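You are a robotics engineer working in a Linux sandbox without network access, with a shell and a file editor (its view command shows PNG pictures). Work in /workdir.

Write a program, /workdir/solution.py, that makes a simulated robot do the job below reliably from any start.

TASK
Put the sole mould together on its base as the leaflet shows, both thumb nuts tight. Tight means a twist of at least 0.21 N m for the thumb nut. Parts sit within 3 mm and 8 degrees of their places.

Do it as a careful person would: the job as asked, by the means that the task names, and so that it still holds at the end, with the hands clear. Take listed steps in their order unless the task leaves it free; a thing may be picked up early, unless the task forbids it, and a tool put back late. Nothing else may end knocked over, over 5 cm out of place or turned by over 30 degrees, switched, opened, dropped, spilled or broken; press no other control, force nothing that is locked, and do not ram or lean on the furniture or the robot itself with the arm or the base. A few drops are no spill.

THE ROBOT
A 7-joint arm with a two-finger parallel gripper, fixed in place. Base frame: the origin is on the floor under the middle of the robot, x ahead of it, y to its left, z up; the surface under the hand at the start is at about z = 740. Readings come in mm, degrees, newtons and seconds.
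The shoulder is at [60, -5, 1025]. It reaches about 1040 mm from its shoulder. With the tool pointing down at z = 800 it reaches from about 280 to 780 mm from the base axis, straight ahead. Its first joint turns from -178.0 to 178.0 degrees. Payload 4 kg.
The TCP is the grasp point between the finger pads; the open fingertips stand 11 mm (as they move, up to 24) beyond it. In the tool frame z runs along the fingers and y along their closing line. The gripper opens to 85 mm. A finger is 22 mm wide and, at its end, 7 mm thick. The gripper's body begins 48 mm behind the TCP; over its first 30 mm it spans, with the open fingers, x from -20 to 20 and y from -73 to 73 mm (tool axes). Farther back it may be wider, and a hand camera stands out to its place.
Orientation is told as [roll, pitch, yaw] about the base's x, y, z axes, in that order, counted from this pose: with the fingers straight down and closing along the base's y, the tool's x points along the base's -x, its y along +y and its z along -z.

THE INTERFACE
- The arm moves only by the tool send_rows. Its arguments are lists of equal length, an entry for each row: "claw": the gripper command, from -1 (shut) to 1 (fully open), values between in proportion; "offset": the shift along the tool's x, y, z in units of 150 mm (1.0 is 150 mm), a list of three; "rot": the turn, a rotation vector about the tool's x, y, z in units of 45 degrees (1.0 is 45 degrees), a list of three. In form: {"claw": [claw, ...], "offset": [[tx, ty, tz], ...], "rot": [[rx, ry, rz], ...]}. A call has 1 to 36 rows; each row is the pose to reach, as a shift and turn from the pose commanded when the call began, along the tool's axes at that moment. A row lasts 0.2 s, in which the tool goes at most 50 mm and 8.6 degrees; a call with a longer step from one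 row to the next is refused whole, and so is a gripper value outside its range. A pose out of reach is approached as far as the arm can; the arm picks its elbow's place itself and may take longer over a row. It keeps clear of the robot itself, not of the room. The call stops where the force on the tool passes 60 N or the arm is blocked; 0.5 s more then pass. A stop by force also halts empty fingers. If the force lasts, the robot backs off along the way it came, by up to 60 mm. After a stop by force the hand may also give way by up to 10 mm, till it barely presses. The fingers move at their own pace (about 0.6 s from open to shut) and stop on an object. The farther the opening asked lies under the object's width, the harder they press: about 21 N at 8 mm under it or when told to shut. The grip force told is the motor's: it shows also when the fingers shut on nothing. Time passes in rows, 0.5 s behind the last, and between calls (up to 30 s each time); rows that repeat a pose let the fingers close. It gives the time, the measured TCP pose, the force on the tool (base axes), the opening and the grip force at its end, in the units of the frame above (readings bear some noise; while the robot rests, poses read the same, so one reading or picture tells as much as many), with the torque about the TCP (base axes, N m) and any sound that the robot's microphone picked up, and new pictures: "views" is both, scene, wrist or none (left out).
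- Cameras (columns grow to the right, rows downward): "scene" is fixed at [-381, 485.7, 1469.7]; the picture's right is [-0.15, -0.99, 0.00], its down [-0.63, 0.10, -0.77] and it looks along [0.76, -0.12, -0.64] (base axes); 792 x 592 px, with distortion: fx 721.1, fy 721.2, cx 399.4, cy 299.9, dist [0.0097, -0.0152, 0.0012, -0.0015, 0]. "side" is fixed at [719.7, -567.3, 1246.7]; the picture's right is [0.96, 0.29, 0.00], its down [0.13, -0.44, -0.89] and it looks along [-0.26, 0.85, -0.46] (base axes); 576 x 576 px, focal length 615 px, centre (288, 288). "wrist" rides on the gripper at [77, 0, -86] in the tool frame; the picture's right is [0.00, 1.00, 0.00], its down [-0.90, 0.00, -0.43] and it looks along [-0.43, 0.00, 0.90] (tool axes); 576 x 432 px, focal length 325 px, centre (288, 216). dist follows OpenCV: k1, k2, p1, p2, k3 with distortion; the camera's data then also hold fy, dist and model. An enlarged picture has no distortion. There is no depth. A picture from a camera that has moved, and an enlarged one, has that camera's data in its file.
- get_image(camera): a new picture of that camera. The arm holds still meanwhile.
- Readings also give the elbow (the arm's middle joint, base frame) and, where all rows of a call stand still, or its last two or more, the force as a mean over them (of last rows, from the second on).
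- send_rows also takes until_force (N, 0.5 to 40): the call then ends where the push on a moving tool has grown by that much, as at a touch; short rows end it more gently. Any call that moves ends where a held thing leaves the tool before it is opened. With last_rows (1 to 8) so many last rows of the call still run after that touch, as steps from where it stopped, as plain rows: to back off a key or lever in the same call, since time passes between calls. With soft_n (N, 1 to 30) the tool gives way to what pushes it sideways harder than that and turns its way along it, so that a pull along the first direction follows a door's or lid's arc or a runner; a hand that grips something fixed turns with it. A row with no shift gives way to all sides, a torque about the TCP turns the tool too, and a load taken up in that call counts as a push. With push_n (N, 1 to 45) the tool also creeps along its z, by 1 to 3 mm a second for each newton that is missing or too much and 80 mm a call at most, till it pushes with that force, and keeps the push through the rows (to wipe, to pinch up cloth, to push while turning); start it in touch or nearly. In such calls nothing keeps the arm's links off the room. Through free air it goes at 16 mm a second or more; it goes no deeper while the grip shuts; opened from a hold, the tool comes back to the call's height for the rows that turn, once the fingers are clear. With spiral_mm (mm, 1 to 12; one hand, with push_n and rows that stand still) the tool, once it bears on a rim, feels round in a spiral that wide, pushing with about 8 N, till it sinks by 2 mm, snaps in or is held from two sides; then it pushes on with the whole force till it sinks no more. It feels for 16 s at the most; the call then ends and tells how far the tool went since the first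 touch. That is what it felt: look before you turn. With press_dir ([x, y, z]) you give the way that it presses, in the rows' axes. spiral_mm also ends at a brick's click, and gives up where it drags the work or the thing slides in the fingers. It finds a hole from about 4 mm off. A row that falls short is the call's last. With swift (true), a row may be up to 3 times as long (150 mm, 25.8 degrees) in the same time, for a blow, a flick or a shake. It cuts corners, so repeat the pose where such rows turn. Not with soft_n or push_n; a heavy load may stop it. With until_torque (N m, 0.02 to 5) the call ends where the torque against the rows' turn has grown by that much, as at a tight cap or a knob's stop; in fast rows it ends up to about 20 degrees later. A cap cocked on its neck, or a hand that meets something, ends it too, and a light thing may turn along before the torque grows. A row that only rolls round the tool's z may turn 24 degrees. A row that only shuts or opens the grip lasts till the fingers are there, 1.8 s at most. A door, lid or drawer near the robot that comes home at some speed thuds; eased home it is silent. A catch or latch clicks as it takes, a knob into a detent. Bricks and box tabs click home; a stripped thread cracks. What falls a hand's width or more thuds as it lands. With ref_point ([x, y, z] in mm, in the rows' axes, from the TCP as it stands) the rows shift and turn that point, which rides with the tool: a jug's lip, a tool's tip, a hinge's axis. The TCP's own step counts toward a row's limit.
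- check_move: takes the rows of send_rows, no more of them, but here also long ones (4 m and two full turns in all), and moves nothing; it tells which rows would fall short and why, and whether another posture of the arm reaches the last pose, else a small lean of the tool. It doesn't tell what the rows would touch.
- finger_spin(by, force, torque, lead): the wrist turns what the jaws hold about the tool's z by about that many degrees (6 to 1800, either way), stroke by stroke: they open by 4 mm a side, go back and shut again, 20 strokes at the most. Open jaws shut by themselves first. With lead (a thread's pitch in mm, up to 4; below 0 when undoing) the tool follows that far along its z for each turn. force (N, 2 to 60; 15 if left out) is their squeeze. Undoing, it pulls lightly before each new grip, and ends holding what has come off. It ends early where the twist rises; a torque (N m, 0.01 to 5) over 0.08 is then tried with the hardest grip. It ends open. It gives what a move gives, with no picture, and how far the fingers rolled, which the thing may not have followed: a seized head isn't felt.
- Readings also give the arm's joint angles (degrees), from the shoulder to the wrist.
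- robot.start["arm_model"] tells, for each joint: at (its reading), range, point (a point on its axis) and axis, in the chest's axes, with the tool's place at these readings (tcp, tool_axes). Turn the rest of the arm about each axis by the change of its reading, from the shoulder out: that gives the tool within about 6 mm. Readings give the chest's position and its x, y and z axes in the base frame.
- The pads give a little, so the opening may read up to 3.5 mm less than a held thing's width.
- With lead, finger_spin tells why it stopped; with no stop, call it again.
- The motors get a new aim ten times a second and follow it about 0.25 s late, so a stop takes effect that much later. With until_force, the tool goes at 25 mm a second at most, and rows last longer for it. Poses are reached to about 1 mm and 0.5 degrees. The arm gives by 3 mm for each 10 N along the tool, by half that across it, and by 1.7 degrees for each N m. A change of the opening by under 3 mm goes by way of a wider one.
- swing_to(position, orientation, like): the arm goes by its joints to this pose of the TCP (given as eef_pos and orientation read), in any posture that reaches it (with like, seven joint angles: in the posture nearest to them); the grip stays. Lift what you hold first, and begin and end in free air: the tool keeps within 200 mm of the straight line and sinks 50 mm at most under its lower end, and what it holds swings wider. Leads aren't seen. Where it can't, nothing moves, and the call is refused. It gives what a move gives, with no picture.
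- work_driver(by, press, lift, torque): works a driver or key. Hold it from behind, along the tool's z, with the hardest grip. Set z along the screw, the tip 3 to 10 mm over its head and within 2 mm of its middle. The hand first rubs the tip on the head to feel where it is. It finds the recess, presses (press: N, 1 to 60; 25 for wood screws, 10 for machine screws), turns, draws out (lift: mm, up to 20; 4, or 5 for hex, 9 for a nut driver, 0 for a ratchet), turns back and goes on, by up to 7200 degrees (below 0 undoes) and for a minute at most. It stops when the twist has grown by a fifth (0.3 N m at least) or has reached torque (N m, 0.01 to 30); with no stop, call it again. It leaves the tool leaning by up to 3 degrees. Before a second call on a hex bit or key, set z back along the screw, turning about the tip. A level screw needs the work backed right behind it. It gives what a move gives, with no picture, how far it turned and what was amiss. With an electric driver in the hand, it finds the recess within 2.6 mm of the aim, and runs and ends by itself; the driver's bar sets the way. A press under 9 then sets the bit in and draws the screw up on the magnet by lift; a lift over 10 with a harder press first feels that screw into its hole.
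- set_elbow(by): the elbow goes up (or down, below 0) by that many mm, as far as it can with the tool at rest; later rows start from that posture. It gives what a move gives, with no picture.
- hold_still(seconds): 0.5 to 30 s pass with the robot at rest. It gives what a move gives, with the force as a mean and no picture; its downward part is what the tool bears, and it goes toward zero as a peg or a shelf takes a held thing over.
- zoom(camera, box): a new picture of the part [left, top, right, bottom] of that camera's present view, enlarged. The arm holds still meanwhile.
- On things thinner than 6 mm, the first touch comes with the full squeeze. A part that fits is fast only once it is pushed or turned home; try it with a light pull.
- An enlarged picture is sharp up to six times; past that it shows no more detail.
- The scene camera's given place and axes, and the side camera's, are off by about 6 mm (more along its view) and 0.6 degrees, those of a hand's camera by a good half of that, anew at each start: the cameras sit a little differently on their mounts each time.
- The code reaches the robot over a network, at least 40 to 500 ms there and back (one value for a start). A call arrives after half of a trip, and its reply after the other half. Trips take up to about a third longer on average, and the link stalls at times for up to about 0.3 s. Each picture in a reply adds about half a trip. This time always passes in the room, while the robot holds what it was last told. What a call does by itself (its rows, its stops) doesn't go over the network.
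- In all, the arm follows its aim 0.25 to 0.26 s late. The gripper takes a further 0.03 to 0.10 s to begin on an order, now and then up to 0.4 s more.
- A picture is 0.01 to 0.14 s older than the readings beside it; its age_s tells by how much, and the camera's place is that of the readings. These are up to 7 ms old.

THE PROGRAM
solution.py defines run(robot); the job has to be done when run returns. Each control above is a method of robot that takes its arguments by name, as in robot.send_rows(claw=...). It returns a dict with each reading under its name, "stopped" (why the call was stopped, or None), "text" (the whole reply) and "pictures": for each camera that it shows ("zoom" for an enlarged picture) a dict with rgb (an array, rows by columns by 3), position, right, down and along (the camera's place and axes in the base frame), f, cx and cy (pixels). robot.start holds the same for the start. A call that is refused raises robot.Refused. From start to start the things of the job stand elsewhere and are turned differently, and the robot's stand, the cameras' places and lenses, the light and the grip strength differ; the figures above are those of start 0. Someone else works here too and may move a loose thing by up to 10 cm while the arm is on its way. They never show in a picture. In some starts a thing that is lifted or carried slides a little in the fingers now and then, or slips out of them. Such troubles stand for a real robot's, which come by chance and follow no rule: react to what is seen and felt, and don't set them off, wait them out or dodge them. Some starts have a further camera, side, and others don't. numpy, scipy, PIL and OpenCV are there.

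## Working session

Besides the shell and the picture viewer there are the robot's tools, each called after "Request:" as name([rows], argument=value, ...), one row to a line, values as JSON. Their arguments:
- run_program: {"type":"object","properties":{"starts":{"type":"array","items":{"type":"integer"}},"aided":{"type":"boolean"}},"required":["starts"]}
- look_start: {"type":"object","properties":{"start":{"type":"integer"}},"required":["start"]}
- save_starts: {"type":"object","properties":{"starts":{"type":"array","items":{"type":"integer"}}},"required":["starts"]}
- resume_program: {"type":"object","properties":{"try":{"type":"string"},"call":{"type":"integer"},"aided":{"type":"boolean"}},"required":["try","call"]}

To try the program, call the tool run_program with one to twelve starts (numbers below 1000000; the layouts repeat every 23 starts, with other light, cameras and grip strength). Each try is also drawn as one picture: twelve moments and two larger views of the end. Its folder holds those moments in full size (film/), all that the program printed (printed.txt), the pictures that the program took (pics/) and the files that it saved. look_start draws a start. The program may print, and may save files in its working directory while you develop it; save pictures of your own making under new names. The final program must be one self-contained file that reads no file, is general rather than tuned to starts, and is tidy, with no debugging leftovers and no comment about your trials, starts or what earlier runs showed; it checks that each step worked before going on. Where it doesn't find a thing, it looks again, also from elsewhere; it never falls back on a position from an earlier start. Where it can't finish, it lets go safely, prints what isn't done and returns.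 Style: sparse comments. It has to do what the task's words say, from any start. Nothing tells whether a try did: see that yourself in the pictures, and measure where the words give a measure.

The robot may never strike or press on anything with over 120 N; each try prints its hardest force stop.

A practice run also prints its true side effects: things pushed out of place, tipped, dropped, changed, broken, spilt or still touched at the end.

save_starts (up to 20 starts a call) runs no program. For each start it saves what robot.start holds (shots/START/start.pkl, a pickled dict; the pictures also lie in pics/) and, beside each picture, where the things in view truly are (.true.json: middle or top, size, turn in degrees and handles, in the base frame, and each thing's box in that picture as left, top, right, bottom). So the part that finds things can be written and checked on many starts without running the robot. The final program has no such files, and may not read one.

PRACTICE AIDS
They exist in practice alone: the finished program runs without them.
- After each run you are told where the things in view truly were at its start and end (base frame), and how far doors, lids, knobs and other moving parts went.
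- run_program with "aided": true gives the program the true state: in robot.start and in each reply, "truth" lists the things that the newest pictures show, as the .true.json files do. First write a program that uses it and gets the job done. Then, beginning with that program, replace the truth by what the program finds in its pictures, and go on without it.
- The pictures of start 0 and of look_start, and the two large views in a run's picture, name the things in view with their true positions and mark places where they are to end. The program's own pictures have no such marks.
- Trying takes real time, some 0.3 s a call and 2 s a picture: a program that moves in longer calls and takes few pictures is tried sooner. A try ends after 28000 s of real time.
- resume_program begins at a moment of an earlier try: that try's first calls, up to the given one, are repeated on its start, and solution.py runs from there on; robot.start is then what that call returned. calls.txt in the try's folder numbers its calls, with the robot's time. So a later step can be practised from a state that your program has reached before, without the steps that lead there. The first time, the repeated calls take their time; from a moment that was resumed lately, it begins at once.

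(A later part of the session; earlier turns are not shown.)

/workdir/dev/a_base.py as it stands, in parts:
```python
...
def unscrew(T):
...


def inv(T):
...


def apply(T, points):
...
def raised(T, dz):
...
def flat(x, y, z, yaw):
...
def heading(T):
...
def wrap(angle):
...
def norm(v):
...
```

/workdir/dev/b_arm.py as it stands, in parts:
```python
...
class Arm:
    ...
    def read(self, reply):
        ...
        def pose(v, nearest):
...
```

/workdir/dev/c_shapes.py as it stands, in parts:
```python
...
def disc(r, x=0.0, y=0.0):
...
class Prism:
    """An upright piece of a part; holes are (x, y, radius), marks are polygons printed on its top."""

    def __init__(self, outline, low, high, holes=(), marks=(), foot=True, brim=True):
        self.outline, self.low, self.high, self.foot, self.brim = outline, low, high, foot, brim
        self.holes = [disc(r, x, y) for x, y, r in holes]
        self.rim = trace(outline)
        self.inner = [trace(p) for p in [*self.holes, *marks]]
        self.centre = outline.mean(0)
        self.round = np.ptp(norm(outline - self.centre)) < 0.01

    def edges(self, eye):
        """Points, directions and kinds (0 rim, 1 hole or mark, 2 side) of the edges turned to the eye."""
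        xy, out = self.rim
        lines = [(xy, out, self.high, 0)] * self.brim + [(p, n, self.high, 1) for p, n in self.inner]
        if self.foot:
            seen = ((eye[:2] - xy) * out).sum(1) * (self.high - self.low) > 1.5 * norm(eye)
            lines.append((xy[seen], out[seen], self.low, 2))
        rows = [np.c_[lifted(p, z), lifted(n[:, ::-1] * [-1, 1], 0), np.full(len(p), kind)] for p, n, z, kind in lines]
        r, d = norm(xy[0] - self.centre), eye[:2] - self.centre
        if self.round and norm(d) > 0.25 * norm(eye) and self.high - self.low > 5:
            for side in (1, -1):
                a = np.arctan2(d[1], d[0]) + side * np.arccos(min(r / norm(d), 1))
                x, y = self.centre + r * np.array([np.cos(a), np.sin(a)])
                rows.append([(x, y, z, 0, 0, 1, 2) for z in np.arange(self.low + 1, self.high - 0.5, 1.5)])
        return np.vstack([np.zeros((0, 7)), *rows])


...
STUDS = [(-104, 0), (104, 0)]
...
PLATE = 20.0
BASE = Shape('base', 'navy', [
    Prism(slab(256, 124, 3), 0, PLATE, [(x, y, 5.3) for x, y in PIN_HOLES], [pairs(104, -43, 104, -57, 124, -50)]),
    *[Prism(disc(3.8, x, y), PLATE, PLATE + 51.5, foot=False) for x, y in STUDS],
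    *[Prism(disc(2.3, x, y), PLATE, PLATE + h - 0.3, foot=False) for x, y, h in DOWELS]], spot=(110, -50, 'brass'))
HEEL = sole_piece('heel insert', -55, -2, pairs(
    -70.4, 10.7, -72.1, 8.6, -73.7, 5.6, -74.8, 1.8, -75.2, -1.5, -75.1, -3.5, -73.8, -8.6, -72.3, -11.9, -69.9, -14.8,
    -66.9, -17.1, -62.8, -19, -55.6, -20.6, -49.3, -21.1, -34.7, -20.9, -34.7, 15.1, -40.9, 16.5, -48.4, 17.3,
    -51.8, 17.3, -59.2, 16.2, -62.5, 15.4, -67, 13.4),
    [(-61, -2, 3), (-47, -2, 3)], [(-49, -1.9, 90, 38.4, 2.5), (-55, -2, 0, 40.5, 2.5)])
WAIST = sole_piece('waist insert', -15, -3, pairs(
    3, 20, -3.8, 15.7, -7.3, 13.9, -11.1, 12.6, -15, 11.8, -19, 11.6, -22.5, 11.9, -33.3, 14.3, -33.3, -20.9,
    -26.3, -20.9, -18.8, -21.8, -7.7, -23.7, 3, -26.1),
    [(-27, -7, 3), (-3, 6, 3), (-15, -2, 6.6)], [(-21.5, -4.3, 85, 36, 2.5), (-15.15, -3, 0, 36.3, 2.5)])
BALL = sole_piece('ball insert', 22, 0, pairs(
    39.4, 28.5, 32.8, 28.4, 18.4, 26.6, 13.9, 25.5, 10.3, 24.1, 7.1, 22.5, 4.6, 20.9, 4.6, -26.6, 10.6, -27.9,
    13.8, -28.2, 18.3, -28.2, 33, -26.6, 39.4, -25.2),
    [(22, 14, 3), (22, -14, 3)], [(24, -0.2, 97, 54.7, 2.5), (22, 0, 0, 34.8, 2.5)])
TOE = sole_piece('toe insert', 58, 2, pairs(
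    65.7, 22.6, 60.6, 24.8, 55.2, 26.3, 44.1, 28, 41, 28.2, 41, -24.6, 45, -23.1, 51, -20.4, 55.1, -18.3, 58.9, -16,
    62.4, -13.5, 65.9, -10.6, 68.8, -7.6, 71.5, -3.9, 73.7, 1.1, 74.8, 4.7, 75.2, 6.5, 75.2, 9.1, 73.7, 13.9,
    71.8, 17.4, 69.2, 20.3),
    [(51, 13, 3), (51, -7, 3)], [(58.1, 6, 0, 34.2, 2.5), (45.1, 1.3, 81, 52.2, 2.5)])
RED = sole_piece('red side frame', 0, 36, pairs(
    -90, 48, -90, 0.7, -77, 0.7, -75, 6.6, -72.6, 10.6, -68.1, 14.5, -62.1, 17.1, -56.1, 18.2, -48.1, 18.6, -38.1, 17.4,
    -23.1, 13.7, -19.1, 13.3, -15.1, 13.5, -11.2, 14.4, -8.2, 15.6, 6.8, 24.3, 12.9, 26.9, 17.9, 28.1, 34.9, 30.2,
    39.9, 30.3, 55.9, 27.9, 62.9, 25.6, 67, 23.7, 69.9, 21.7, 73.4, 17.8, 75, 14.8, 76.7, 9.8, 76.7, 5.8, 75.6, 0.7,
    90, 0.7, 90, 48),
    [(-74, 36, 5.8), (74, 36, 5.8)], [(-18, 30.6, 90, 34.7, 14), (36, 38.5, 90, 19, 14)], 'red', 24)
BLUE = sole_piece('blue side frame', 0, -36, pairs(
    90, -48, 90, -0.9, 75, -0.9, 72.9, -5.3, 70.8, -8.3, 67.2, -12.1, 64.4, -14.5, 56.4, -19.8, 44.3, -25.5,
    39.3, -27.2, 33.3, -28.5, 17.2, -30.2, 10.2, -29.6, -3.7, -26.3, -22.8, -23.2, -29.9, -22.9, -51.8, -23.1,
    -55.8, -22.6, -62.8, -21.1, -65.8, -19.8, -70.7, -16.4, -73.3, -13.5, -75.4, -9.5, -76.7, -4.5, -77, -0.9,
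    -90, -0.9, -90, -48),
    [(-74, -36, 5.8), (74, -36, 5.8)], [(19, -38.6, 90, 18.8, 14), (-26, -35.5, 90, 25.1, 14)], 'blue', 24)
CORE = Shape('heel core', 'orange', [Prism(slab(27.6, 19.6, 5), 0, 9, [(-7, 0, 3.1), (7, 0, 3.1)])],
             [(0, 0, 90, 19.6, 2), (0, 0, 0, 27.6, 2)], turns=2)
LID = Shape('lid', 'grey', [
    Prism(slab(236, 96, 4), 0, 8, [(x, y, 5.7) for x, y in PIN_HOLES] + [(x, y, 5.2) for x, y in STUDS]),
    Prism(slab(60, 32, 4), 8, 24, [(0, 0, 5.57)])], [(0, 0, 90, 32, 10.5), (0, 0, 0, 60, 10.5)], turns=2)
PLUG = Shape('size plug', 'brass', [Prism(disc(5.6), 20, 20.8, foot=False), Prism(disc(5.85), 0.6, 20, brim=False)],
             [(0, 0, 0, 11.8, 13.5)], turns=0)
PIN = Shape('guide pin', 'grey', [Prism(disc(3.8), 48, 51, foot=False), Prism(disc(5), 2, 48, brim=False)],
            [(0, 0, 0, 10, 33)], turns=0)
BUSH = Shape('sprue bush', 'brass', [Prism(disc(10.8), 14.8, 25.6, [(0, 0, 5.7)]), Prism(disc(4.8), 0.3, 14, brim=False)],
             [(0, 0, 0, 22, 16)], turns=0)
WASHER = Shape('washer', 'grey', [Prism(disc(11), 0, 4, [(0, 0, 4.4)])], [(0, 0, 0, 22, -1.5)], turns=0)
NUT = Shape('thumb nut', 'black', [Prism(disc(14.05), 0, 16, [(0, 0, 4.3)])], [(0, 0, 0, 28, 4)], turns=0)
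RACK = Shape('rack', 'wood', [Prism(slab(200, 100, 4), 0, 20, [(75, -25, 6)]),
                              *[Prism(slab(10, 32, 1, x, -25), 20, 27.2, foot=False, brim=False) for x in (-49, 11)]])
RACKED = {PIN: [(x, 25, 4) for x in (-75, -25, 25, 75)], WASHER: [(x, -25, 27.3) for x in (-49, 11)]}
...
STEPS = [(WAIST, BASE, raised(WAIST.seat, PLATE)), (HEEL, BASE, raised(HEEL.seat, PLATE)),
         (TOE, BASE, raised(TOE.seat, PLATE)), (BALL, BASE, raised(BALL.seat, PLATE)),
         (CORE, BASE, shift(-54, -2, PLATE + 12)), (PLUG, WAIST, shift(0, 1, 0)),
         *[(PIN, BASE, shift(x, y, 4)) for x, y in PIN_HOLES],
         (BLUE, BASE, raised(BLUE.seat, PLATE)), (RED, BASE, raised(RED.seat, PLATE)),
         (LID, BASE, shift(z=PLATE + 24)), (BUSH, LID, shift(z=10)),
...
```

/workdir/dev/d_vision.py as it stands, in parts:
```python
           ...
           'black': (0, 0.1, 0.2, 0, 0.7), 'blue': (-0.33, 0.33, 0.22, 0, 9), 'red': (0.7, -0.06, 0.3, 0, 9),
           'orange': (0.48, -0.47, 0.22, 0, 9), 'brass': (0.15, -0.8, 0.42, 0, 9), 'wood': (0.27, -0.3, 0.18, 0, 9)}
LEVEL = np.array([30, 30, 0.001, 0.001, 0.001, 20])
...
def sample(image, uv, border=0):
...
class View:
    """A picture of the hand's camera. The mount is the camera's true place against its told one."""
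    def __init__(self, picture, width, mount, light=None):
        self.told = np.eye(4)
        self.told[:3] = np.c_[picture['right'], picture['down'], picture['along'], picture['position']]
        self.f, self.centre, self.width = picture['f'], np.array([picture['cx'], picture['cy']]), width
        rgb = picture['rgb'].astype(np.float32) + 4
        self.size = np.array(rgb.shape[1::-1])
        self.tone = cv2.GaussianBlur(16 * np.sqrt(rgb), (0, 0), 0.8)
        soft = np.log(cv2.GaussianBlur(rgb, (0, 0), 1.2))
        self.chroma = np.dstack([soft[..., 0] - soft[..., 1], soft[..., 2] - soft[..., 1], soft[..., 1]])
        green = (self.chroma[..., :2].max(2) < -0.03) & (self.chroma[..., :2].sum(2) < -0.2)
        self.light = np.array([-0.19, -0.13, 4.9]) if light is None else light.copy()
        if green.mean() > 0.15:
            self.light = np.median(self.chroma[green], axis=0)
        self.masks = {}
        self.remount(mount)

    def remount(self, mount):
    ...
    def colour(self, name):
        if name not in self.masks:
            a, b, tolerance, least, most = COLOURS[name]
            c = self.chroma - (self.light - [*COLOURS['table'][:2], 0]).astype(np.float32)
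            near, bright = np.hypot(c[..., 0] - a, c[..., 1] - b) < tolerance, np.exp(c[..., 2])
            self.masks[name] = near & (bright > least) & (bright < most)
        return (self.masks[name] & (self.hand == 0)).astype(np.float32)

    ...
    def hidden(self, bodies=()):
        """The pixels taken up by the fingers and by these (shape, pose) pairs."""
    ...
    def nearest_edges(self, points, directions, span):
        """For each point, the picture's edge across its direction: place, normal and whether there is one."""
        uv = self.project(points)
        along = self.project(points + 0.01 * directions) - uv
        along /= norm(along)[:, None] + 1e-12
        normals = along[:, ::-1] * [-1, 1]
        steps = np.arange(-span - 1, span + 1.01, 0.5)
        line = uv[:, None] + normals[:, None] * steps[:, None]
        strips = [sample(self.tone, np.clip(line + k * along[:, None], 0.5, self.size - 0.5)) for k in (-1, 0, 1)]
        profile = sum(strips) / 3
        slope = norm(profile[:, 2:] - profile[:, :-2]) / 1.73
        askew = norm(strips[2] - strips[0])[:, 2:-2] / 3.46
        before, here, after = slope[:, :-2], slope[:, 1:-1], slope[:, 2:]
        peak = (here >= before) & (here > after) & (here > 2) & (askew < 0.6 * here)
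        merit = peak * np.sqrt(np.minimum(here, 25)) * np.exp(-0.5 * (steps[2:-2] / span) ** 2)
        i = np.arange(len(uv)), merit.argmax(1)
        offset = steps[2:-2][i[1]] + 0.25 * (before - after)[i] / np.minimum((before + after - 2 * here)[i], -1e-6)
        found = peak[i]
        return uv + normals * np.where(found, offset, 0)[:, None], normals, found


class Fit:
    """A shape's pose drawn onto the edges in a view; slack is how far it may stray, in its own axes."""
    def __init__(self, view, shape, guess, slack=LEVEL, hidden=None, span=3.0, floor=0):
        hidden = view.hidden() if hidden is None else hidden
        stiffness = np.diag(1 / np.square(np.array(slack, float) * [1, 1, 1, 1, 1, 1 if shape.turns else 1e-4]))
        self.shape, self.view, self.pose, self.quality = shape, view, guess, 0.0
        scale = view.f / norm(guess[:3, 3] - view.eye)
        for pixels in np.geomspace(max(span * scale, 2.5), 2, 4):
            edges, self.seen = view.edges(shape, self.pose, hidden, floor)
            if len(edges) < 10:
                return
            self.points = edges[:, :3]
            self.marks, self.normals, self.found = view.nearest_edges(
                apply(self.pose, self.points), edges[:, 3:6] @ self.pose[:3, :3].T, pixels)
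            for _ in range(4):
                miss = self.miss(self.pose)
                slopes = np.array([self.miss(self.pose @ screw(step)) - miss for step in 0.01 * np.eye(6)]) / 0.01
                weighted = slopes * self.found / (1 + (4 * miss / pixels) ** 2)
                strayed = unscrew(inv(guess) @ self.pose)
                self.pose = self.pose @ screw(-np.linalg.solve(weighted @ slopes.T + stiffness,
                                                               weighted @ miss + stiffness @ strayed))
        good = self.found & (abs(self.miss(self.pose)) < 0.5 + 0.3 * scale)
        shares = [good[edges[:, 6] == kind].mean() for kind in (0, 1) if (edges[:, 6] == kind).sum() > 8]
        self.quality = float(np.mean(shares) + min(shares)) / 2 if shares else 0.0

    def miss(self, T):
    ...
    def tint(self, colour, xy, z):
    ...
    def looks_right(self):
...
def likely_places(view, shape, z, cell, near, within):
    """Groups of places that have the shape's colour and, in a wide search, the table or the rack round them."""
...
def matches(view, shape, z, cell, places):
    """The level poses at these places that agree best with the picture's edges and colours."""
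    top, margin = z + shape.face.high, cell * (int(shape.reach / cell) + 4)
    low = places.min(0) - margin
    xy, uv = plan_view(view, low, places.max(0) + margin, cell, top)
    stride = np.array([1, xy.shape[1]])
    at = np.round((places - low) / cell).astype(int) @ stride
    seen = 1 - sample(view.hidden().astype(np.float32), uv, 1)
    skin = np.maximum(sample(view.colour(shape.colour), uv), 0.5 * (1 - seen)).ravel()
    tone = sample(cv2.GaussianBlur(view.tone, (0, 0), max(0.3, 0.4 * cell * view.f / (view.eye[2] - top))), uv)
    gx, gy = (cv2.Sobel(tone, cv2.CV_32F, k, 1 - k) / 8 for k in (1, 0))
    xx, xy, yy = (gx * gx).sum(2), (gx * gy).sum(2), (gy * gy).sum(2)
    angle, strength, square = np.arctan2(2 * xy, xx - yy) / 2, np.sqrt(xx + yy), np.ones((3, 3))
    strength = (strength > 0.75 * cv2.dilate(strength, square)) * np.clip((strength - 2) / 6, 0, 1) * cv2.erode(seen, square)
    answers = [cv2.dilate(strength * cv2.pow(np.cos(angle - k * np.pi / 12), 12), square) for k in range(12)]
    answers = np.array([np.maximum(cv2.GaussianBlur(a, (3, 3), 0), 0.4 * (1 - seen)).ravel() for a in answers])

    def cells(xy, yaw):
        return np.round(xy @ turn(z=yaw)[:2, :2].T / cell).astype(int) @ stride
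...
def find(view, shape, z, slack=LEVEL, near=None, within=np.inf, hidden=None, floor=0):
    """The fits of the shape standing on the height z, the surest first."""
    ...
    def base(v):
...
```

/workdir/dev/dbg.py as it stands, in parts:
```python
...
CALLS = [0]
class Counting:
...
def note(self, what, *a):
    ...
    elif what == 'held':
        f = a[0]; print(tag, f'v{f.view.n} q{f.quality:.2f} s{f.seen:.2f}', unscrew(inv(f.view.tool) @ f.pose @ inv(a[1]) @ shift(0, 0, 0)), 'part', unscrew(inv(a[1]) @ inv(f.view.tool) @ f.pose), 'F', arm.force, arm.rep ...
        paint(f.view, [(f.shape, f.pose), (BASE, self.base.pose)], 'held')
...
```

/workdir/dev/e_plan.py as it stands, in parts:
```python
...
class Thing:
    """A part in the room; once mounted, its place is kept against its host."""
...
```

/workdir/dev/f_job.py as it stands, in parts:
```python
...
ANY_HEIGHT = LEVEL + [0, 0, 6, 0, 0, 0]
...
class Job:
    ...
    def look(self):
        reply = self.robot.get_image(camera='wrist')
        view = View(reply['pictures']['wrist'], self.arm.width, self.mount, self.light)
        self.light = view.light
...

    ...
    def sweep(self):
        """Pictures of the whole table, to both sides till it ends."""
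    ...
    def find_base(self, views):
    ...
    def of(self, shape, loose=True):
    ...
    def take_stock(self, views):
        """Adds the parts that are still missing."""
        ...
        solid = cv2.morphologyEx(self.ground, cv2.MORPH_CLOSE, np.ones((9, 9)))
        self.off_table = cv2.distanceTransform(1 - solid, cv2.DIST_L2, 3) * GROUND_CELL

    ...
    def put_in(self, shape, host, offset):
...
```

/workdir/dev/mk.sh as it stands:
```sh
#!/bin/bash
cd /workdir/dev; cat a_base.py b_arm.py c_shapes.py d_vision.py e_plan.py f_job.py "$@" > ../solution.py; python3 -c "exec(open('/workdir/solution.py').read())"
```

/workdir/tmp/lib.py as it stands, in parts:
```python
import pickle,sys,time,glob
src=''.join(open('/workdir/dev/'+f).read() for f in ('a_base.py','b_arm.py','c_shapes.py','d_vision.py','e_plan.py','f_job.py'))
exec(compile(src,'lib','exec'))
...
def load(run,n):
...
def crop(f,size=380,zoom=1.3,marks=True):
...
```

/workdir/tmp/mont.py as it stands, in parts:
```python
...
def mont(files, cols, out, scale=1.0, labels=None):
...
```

View /workdir/tmp/a.png

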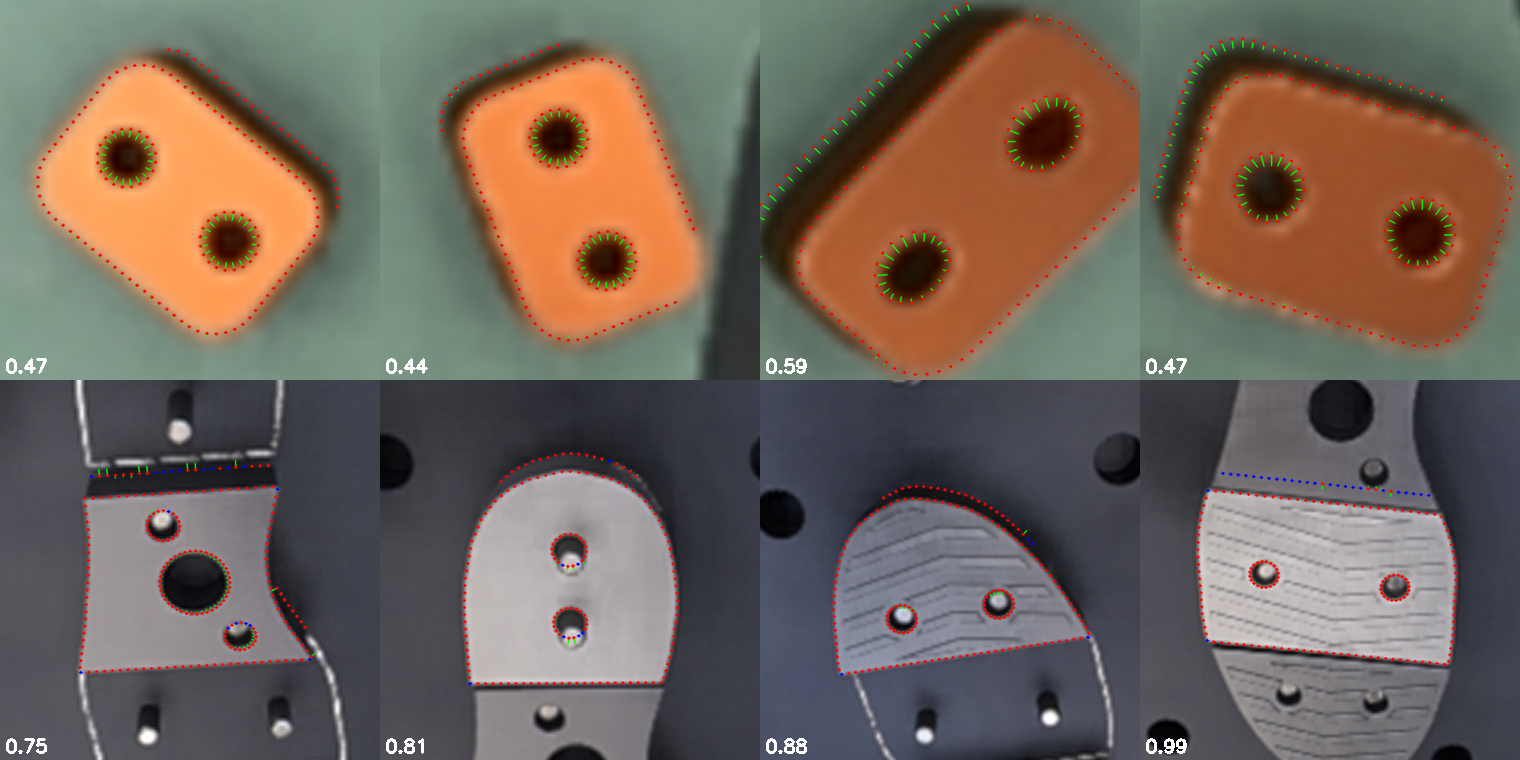

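```bash
cd /workdir/tmp; cat > t7.py <<'E'
from lib import *
B=flat(472.8,313.39,740,-42.39); M=inv(load('012',18).told)@load('012',18).pose
cases=[(0,CORE,flat(345,233,740,76)),(3,CORE,flat(345,233,740,76)),(11,CORE,flat(345,233,740,76)),(18,HEEL,flat(589.4,478.5,740,-133)),(24,BALL,flat(470.7,511.9,740,-175.5)),(20,HEEL,B@raised(HEEL.seat,20)),(23,TOE,B@raised(TOE.seat,20)),(26,BALL,B@raised(BALL.seat,20))]
for g in (.5,1,1.5,2.2):
    out=[]
    for n,s,T in cases:
        v=load('012',n); v.remount(M); x=v.rgb.astype(np.float32)+4
        v.tone=cv2.GaussianBlur((x/128)**g*90/g,(0,0),.8)
        f=Fit(v,s,T); e,_=v.edges(s,f.pose,v.hidden()); m=f.miss(f.pose)
        if len(e)==len(m): out.append(f'{np.median(m[f.found&(e[:,6]==0)]):+.2f}/{np.median(m[f.found&(e[:,6]==1)]):+.2f} q{f.quality:.2f}')
        else: out.append(f'            q{f.quality:.2f}')
    print(g,*out,sep=' | ')
E
python3 t7.py
```

```text
0.5 | -0.19/+0.83 q0.47 | -0.11/+0.85 q0.44 | -0.03/+0.95 q0.47 | -0.15/+0.42 q0.99 | -0.06/+0.33 q0.99 | -0.31/+0.22 q0.81 | -0.26/+0.26 q0.87 | -0.14/+0.27 q1.00
1 | -0.12/+0.64 q0.96 | -0.05/+0.66 q0.89 |             q0.55 | -0.10/+0.31 q0.99 | -0.00/+0.23 q0.99 | -0.24/+0.10 q0.81 | -0.19/+0.20 q0.85 | -0.08/+0.17 q1.00
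1.5 | -0.06/+0.51 q1.00 | +0.01/+0.52 q1.00 | -0.27/+0.74 q0.77 | -0.05/+0.20 q0.99 | +0.05/+0.15 q0.99 | -0.19/+0.00 q0.79 | -0.11/+0.11 q0.85 | -0.03/+0.11 q0.99
2.2 | +0.04/+0.32 q1.00 | +0.12/+0.35 q1.00 | -0.29/+0.66 q0.93 | +0.01/+0.08 q0.99 | +0.10/+0.06 q0.99 | -0.12/-0.12 q0.79 | -0.08/+0.07 q0.88 | +0.04/+0.05 q0.99
```

```bash
cd /workdir/dev; python3 - <<'E'
s=open('d_vision.py').read()
s=s.replace("        self.tone = cv2.GaussianBlur(16 * np.sqrt(rgb), (0, 0), 0.8)\n","        self.glow = cv2.GaussianBlur((rgb / 128) ** 2.2, (0, 0), 0.8)\n")
s=s.replace("sample(self.tone, np.clip","sample(self.glow, np.clip")
s=s.replace('''        peak = (here >= before) & (here > after) & (here > 2) & (askew < 0.6 * here)
        merit = peak * np.sqrt(np.minimum(here, 25)) *''','''        contrast = 41 * here / profile[:, 2:-2].mean(2) ** 0.77
        peak = (here >= before) & (here > after) & (contrast > 2) & (askew < 0.6 * here)
        merit = peak * np.sqrt(np.minimum(contrast, 25)) *''')
s=s.replace("    tone = sample(cv2.GaussianBlur(view.tone, (0, 0), max(0.3, 0.4 * cell * view.f / (view.eye[2] - top))), uv)\n",
"    blur = max(0.3, 0.4 * cell * view.f / (view.eye[2] - top))\n    tone = 170 * sample(cv2.GaussianBlur(view.glow, (0, 0), blur), uv) ** 0.25\n")
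s=s.replace("np.maximum(before + after - 2 * here)","XX").replace("np.minimum((before + after - 2 * here)[i], -1e-6)","np.minimum((before + after - 2 * here)[i], -1e-9)")
s=s.replace("< 0.5 + 0.3 * scale)","< 0.65 + 0.25 * scale)")
open('d_vision.py','w').write(s)
E
cd ../tmp; python3 t3.py; cat > t8.py <<'E'
from lib import *
SH={'mould base':[BASE],'heel insert':[HEEL],'waist insert':[WAIST],'ball insert':[BALL],'toe insert':[TOE],'heel core':[CORE],'size plug':[PLUG],'guide pin':[PIN],'side frame':[RED,BLUE],'mould lid':[LID],'sprue bush':[BUSH],'washer':[WASHER]}
class R: start=pickle.load(open('../shots/0/start.pkl','rb'))
for name in sys.argv[1:]:
    L=pickle.load(open(f'../runs/{name}/log.pkl','rb'))
    truth={(o['name'],*o['centre']):o for l in L for o in l['truth'] or []}
    t0=time.time(); j=Job(R()); V=[View(l['pic'],l['w'],np.eye(4)) for l in L]
    F=[f for v in V for f in find(v,BASE,740,ANY_HEIGHT)]
    if not F: print(name,'NO BASE'); continue
    f=max(F,key=lambda f:f.quality*f.seen); j.base=Thing(BASE,f.pose); j.things=[j.base]; j.table=f.pose[2,3]
    j.take_stock(V); out=[]
    for t in j.things:
        s=t.shape; c=apply(t.pose,[0,{RED:-12,BLUE:12}.get(s,0),0]); T=[o for o in truth.values() if s in SH[o['name']]]
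        if T and s is not WASHER:
            o=min(T,key=lambda o:norm(c[:2]-o['centre'][:2])); d=norm(c[:2]-o['centre'][:2]); a=wrap((heading(t.pose)-o['yaw'])*s.turns)
            if d>12 or abs(a)>12: out.append(f'BAD {s.name} {d:.0f} {a:.0f}')
    for s in (RACK,*{x[0] for x in STEPS}):
        if len(j.of(s))!=max(1,sum(x[0] is s for x in STEPS)): out.append(f'{s.name}:{len(j.of(s))}')
    print(name,round(time.time()-t0),f'z{j.table:.1f}',out,flush=True)
E
(python3 t8.py 008_start0 008_start4 009_start1 009_start2 > o1.txt &  python3 t8.py 009_start5 009_start10 009_start14 009_start15 009_start19 > o2.txt; wait); cat o1.txt o2.txt
```

```text
toe insert 41 0.23 [(0.98, 608.6, -53.9, 49.1)]
    z 739.65 0.98
heel core 55 0.05 [(1.0, 345.2, 232.7, 76.1)]
    z 738.0 1.0
heel insert 51 0.32 [(1.0, 589.6, 478.4, -132.4)]
    z 739.68 1.0
ball insert 41 0.16 [(0.99, 471.0, 512.1, -175.2), (0.75, 470.9, 512.1, 4.8)]
    z 739.83 0.99
waist insert 35 0.22 [(0.98, 208.1, 363.9, -139.0)]
    z 739.54 0.99
sprue bush 44 0.05 [(0.92, 492.7, 130.1, 0.0)]
    z 737.91 0.91
size plug 69 0.04 [(0.77, 113.9, 649.7, 0.0)]
    z 733.87 1.0
thumb nut 76 0.09 [(0.96, 116.0, 579.1, 0.0), (0.81, 127.4, 448.5, 0.0)]
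    z 740.4 0.96
washer 60 0.09 [(1.0, 661.9, 7.2, -0.0), (1.0, 627.9, 57.0, 0.0)]
    z 768.07 1.0
guide pin 29 0.15 [(1.0, 682.9, 64.4, -0.0), (0.96, 711.2, 23.0, -0.0), (0.75, 655.0, 105.3, -0.0), (0.74, 739.3, -18.3, -0.0)]
    z 738.15 1.0
red side frame 80 0.09 [(1.0, 375.4, 680.0, -80.1)]
    z 739.83 1.0
blue side frame 75 0.09 [(0.98, 242.2, 498.3, 112.4)]
    z 739.56 0.99
lid 197 0.13 [(0.97, 780.2, 205.6, 150.6)]
    z 739.95 0.97
base 227 0.34 [(0.77, 472.8, 313.2, -42.0)]
    z 740.44 0.72
rack 229 0.18 [(1.0, 676.4, 29.4, -55.7), (0.78, 676.4, 29.4, 124.3)]
    z 739.92 1.0
008_start0 14 z744.9 ['waist insert:0']
008_start4 10 z733.8 []
009_start1 8 z732.7 []
009_start2 11 z741.0 []
009_start5 NO BASE
009_start10 9 z738.3 []
009_start14 NO BASE
009_start15 11 z740.8 []
009_start19 10 z739.3 []
```

```bash
cd /workdir/tmp; cat > t9.py <<'E'
from lib import *
ims=[]
for name in ('009_start5','009_start14'):
    L=pickle.load(open(f'../runs/{name}/log.pkl','rb'))
    o=[o for l in L for o in l['truth'] if o['name']=='mould base'][0]; best=[]
    for l in L:
        v=View(l['pic'],l['w'],np.eye(4)); v.rgb=l['pic']['rgb']
        f=Fit(v,BASE,flat(*o['centre'][:2],740,o['yaw']),ANY_HEIGHT,span=8)
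        if f.seen>.4:
            G=[T for p in likely_places(v,BASE,740,2.,None,np.inf) for T in matches(v,BASE,740,2.,p)]
            print(name,round(f.quality,2),round(f.seen,2),f.looks_right(),f.tint('navy',BASE.skin,20),[(round(g.quality,2),g.looks_right()) for g in [Fit(v,BASE,T,ANY_HEIGHT) for T in G]]); best.append(f)
    ims.append(crop(max(best,key=lambda f:f.seen),760,1))
for n in (12,20): ims.append(crop(Fit(load('012',n),BASE,flat(472.8,313.39,740,-42.39),ANY_HEIGHT),760,1))
mont(ims,2,'a.png')
E
python3 t9.py
```

```text
009_start5 0.83 1.0 False 0.9647577 [(0.82, np.False_), (0.59, np.False_)]
009_start5 0.69 0.72 False 0.95058 [(0.69, np.False_), (0.46, np.False_)]
009_start14 0.77 1.0 False 0.95529324 [(0.77, np.False_), (0.53, np.False_)]
009_start14 0.67 0.6 False 0.9409847 [(0.75, np.False_), (0.58, False), (0.26, np.False_)]
```

View /workdir/tmp/a.png

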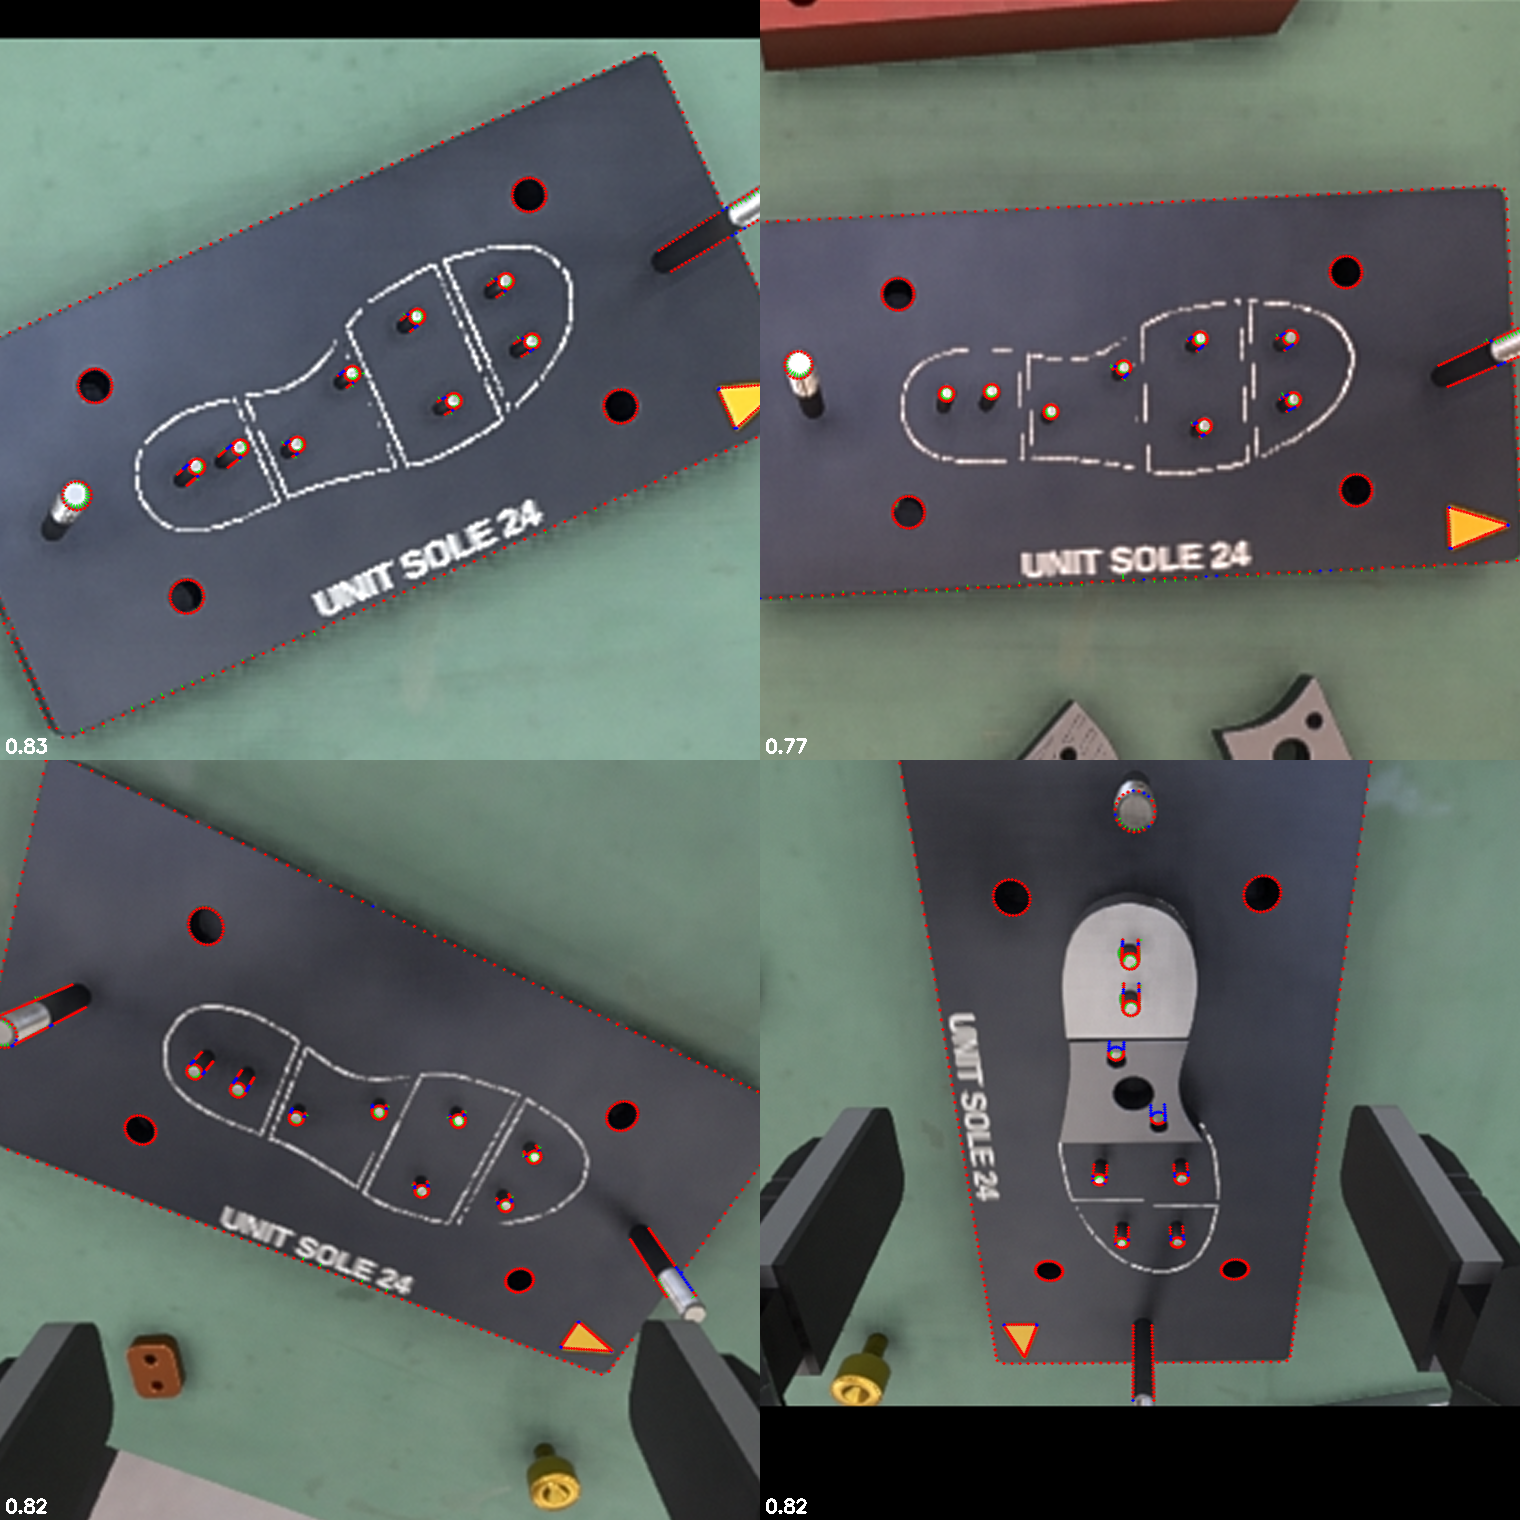

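```bash
cd /workdir/dev; python3 - <<'E'
s=open('c_shapes.py').read()
s=s.replace('''    """An upright piece of a part; holes are (x, y, radius), marks are polygons printed on its top."""

    def __init__(self, outline, low, high, holes=(), marks=(), foot=True, brim=True):
        self.outline, self.low, self.high, self.foot, self.brim = outline, low, high, foot, brim
''','''    """An upright piece of a part; holes are (x, y, radius), marks are polygons printed on its top."""

    def __init__(self, outline, low, high, holes=(), marks=(), shows='top sides foot'):
        self.outline, self.low, self.high, self.shows = outline, low, high, shows
''')
s=s.replace("* self.brim +","* ('top' in self.shows) +").replace("if self.foot:","if 'foot' in self.shows:")
s=s.replace("if self.round and norm(d) > 0.25 * norm(eye) and self.high - self.low > 5:","if 'sides' in self.shows and self.round and norm(d) > 0.25 * norm(eye):")
s=s.replace("*[Prism(disc(3.8, x, y), PLATE, PLATE + 51.5, foot=False) for x, y in STUDS],","*[Prism(disc(3.9, x, y), PLATE, PLATE + 52, shows='') for x, y in STUDS],")
s=s.replace("Prism(disc(2.3, x, y), PLATE, PLATE + h - 0.3, foot=False)","Prism(disc(2.5, x, y), PLATE, PLATE + h, shows='')")
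s=s.replace("20, 20.8, foot=False)","20, 20.8, shows='top')").replace("48, 51, foot=False)","48, 51, shows='top')")
s=s.replace("brim=False)],","shows='sides foot')],").replace("foot=False, brim=False","shows=''").replace("foot=False, shows='sides foot'","shows=''")
s=s.replace("[(0, 0, 4.4)])]","[(0, 0, 4.4)], shows='top foot')]")
open('c_shapes.py','w').write(s)
s=open('d_vision.py').read()
s=s.replace("np.hypot(c[..., 0] - a, c[..., 1] - b) < tolerance","np.hypot(c[..., 0] - a, np.maximum(c[..., 1], -0.9) - b) < tolerance")
s=s.replace("'orange': (0.48, -0.47, 0.22, 0, 9)","'orange': (0.55, -0.55, 0.27, 0, 9)")
open('d_vision.py','w').write(s)
E
grep -n "shows\|foot=" c_shapes.py
cat >> dbg.py <<'E'
SHAPES = {s.name: s for s in globals().values() if isinstance(s, Shape)}
def save_state(job, step):
    d = {k: v for k, v in job.__dict__.items() if k not in ('robot', 'arm', 'things', 'base', 'off_table', 'views')}
    d['arm'] = {k: v for k, v in job.arm.__dict__.items() if k not in ('robot', 'reply')}
    d['reply'] = {k: v for k, v in job.arm.reply.items() if k != 'pictures'}
    d['things'] = [(t.shape.name, t.place, job.things.index(t.host) if t.host else None) for t in job.things]
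    d['calls'] = CALLS[0]; d['step'] = step
    pickle.dump(d, open(f'state{step:02d}.pkl', 'wb'))
def load_state(robot):
    import base64, zlib
    d = pickle.loads(zlib.decompress(base64.b64decode(STATE)))
    job = Job.__new__(Job); job.robot = robot; job.arm = Arm.__new__(Arm); job.arm.__dict__.update(d.pop('arm')); job.arm.robot = robot; job.arm.reply = d.pop('reply')
    T = d.pop('things'); job.things = [Thing(SHAPES[n], p) for n, p, h in T]
    for t, (n, p, h) in zip(job.things, T): t.host = None if h is None else job.things[h]
    job.base = job.things[0]; CALLS[0] = d.pop('calls'); step = d.pop('step'); job.__dict__.update(d)
    job.take_stock([])
    return job, step
STATE = None
E
cat > st.py <<'E'
import sys,glob,pickle,base64,zlib
f=glob.glob(f'/workdir/runs/{sys.argv[1]}*')[0]; b=open(f'{f}/state{int(sys.argv[2]):02d}.pkl','rb').read()
open('/workdir/dev/state.py','w').write(f'STATE = {base64.b64encode(zlib.compress(b))!r}\n'); print(f,'call',pickle.loads(b)['calls'])
E
cat > m1.py <<'E'
def begin(robot):
    if STATE: return load_state(Counting(robot))
    t0 = time.time()
    job = Job(Counting(robot))
    views = job.sweep(); print('sweep', len(views), time.time() - t0)
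    job.find_base(views); print('mount', unscrew(job.mount), 'base', unscrew(job.base.pose), time.time() - t0)
    job.take_stock(views); print('stock', time.time() - t0, len(job.things))
    return job, 0
def run(robot):
    job, first = begin(robot); t0 = time.time()
    for k in range(first, 17):
        shape, host, offset = STEPS[k]
        save_state(job, k); print('==', k, shape.name, round(time.time() - t0))
        if shape is NUT: break
        job.put_in(shape, job.of(host, False)[0], offset)
E
./mk.sh dbg.py m1.py
```

```text
35:    def __init__(self, outline, low, high, holes=(), marks=(), shows='top sides foot'):
36:        self.outline, self.low, self.high, self.shows = outline, low, high, shows
46:        lines = [(xy, out, self.high, 0)] * ('top' in self.shows) + [(p, n, self.high, 1) for p, n in self.inner]
47:        if 'foot' in self.shows:
52:        if 'sides' in self.shows and self.round and norm(d) > 0.25 * norm(eye):
98:    *[Prism(disc(3.9, x, y), PLATE, PLATE + 52, shows='') for x, y in STUDS],
99:    *[Prism(disc(2.5, x, y), PLATE, PLATE + h, shows='') for x, y, h in DOWELS]], spot=(110, -50, 'brass'))
135:PLUG = Shape('size plug', 'brass', [Prism(disc(5.6), 20, 20.8, shows='top'), Prism(disc(5.85), 0.6, 20, shows='sides foot')],
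137:PIN = Shape('guide pin', 'grey', [Prism(disc(3.8), 48, 51, shows='top'), Prism(disc(5), 2, 48, shows='sides foot')],
139:BUSH = Shape('sprue bush', 'brass', [Prism(disc(10.8), 14.8, 25.6, [(0, 0, 5.7)]), Prism(disc(4.8), 0.3, 14, shows='sides foot')],
141:WASHER = Shape('washer', 'grey', [Prism(disc(11), 0, 4, [(0, 0, 4.4)], shows='top foot')], [(0, 0, 0, 22, -1.5)], turns=0)
144:                              *[Prism(slab(10, 32, 1, x, -25), 20, 27.2, shows='') for x in (-49, 11)]])
```

Request:
run_program(starts=[0])

```text
start 0: the program ran to its end; ended at 543 s after 254 calls; force stops 0; side effects: none; picture: runs/013_start0/film.png
truly, at the start (base frame, mm): mould base middle [472.0, 315.0, 776.0], turned -42.0 degrees; heel insert middle [589.0, 480.0, 746.0], turned -133.0 degrees; waist insert middle [208.0, 365.0, 746.0], turned -139.0 degrees; ball insert middle [471.0, 513.0, 746.0], turned -175.0 degrees; toe insert middle [609.0, -53.0, 746.0], turned 49.0 degrees; heel core middle [345.0, 234.0, 744.0], turned 76.0 degrees; size plug middle [114.0, 651.0, 750.0], turned -97.0 degrees; guide pin middle [655.0, 107.0, 769.0], turned -56.0 degrees; guide pin middle [683.0, 66.0, 769.0], turned -56.0 degrees; guide pin middle [711.0, 24.0, 769.0], turned -56.0 degrees; guide pin middle [739.0, -17.0, 769.0], turned -56.0 degrees; side frame middle [231.0, 495.0, 752.0], turned 112.0 degrees; side frame middle [364.0, 679.0, 752.0], turned -80.0 degrees; mould lid middle [780.0, 207.0, 752.0], turned 150.0 degrees; sprue bush middle [493.0, 132.0, 753.0], turned 55.0 degrees; washer middle [627.0, 58.0, 769.0], turned -56.0 degrees
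truly, at the end (base frame, mm): mould base middle [472.0, 315.0, 776.0], turned -42.0 degrees; heel insert middle [430.0, 350.0, 766.0], turned -42.0 degrees; waist insert middle [459.0, 322.0, 766.0], turned -42.0 degrees; ball insert middle [489.0, 300.0, 766.0], turned -42.0 degrees; toe insert middle [517.0, 277.0, 766.0], turned -42.0 degrees; heel core middle [431.0, 349.0, 776.0], turned -42.0 degrees; size plug middle [459.0, 323.0, 770.0], turned -135.0 degrees; guide pin middle [393.0, 338.0, 770.0], turned -26.0 degrees; guide pin middle [441.0, 391.0, 771.0], turned 3.0 degrees; guide pin middle [503.0, 238.0, 770.0], turned -24.0 degrees; guide pin middle [552.0, 292.0, 770.0], turned 3.0 degrees; side frame middle [456.0, 296.0, 772.0], turned -42.0 degrees; side frame middle [488.0, 332.0, 772.0], turned -42.0 degrees; mould lid middle [512.0, 411.0, 763.0], turned 138.0 degrees; sprue bush middle [498.0, 186.0, 751.0], turned 71.0 degrees; washer middle [395.0, 385.0, 762.0], turned 2.0 degrees
 31.9 20.8 t 438.6
208 spiral  err [ 2.52 -3.45 34.8 ] [0.36 0.13 1.01] F [0.2 2.  6.4] w 31.9 21.2 t 456.0
209 down    err [ 3.12 -3.05 33.4 ] [0.63 0.13 0.43] F [0.9 0.5 5.5] w 32.5 20.9 t 457.4
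213 base    q0.54 s0.39 [-0.41  0.04  0.07]
213 placed  v53 q0.11 s1.00 [ 1.86 -1.83  1.38 -5.97 -1.45  0.13]
== 13 sprue bush 654
213 plan    cost 0.44 w22 tilt 0 lean 0 open 38 rel 30
215 seen    v54 sprue bush [-0.08  0.41 -0.  ] [492.5 130.6 739.9]
218 grip    err [ 2.48 -0.7   0.74] [ 0.1 -0.  -0.3] F [-0.9  0.1  1.7] w 22.1 21.1 t 470.8
220 held    v55 q0.85 s0.78 [-1.36 -2.23 -0.01 -0.51  2.31 -0.  ] part [ 1.87 -0.28  0.05 -2.31  0.49 -0.  ] F [-1.6 -2.4  3.3] [-0.03, 0.02, 0.0] w 22.1
220 base    q1.00 s0.15 [ 0.82 -0.29  0.02]
220 host    q0.12 s0.57 [4.14 0.4  0.19]
222 down    err [ 1.72 -1.07 29.84] [ 0.29 -0.09 -0.06] F [ 0.4  1.2 -2.5] w 22.1 21.4 t 476.3
223 spiral  err [-0.08 -1.57 29.34] [ 0.67 -0.1  -0.66] F [ 2.1 -0.2  3.6] w 22.1 20.8 t 493.6
224 down    err [ 0.12 -1.27 29.34] [ 0.93 -0.32 -1.46] F [ 0.5  1.1 -3.1] w 22.1 20.9 t 495.0
228 base    q0.86 s0.19 [ 0.19 -0.11  0.06]
228 host    q0.13 s0.66 [-1.63  0.2   0.09]
228 placed  v56 q0.07 s1.00 [-0.51  1.76  0.65 -0.33 -0.06 -0.  ]
== 14 washer 721
228 plan    cost 0.44 w22 tilt 0 lean 0 open 38 rel 30
230 seen    v57 washer [-1.8  -2.69 -4.03] [625.5   56.18 767.2 ]
233 grip    err [2.61 0.07 1.03] [ 0.39 -0.5  -1.3 ] F [ 0.1 -0.2  1.6] w 21.9 20.5 t 508.6
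235 held    v58 q0.93 s0.76 [-0.19 -2.85 -0.36 -1.76 -2.2   0.03] part [ 2.1   1.14  0.46  2.16  1.81 -0.  ] F [-0.5 -0.1  0.5] [-0.02, -0.04, 0.0] w 21.9
235 base    q1.00 s0.08 [-1.12 -0.33 -0.08]
237 down    err [-0.73  0.16 -3.06] [ 0.46 -0.12 -0.6 ] F [2.1 1.8 1.1] w 21.9 21.2 t 516.5
241 base    q1.00 s0.09 [ 0.3   0.36 -0.05]
241 placed  v59 q0.19 s1.00 [-0.1  -0.07  0.54  0.39 -0.12 -0.  ]
== 15 washer 735
241 plan    cost 0.44 w22 tilt 0 lean 0 open 38 rel 30
243 seen    v60 washer [ 2.62  1.15 -4.03] [664.73   4.94 767.2 ]
246 grip    err [ 2.57 -0.21  1.21] [ 0.3 -0.4 -0.6] F [-0.1  0.4  0.2] w 22.0 20.6 t 530.8
248 held    v61 q1.00 s0.77 [ 0.33 -2.26 -0.04 -0.35 -1.01  0.01] part [2.12 0.11 0.06 1.   0.36 0.  ] F [-0.3 -0.3 -0.3] [-0.01, -0.01, 0.03] w 22.0
248 base    q0.96 s0.33 [-1.14  0.34  0.1 ]
250 down    err [ 0.33 -0.84 -4.07] [ 0.46 -0.11 -0.44] F [ 0.4 -0.3 -1.2] w 22.0 20.6 t 538.1
254 base    q0.92 s0.28 [ 0.02 -0.09  0.11]
254 placed  v62 q0.17 s1.00 [ 0.22 -1.04 -0.33  0.35 -0.15 -0.  ]
== 16 thumb nut 745
```

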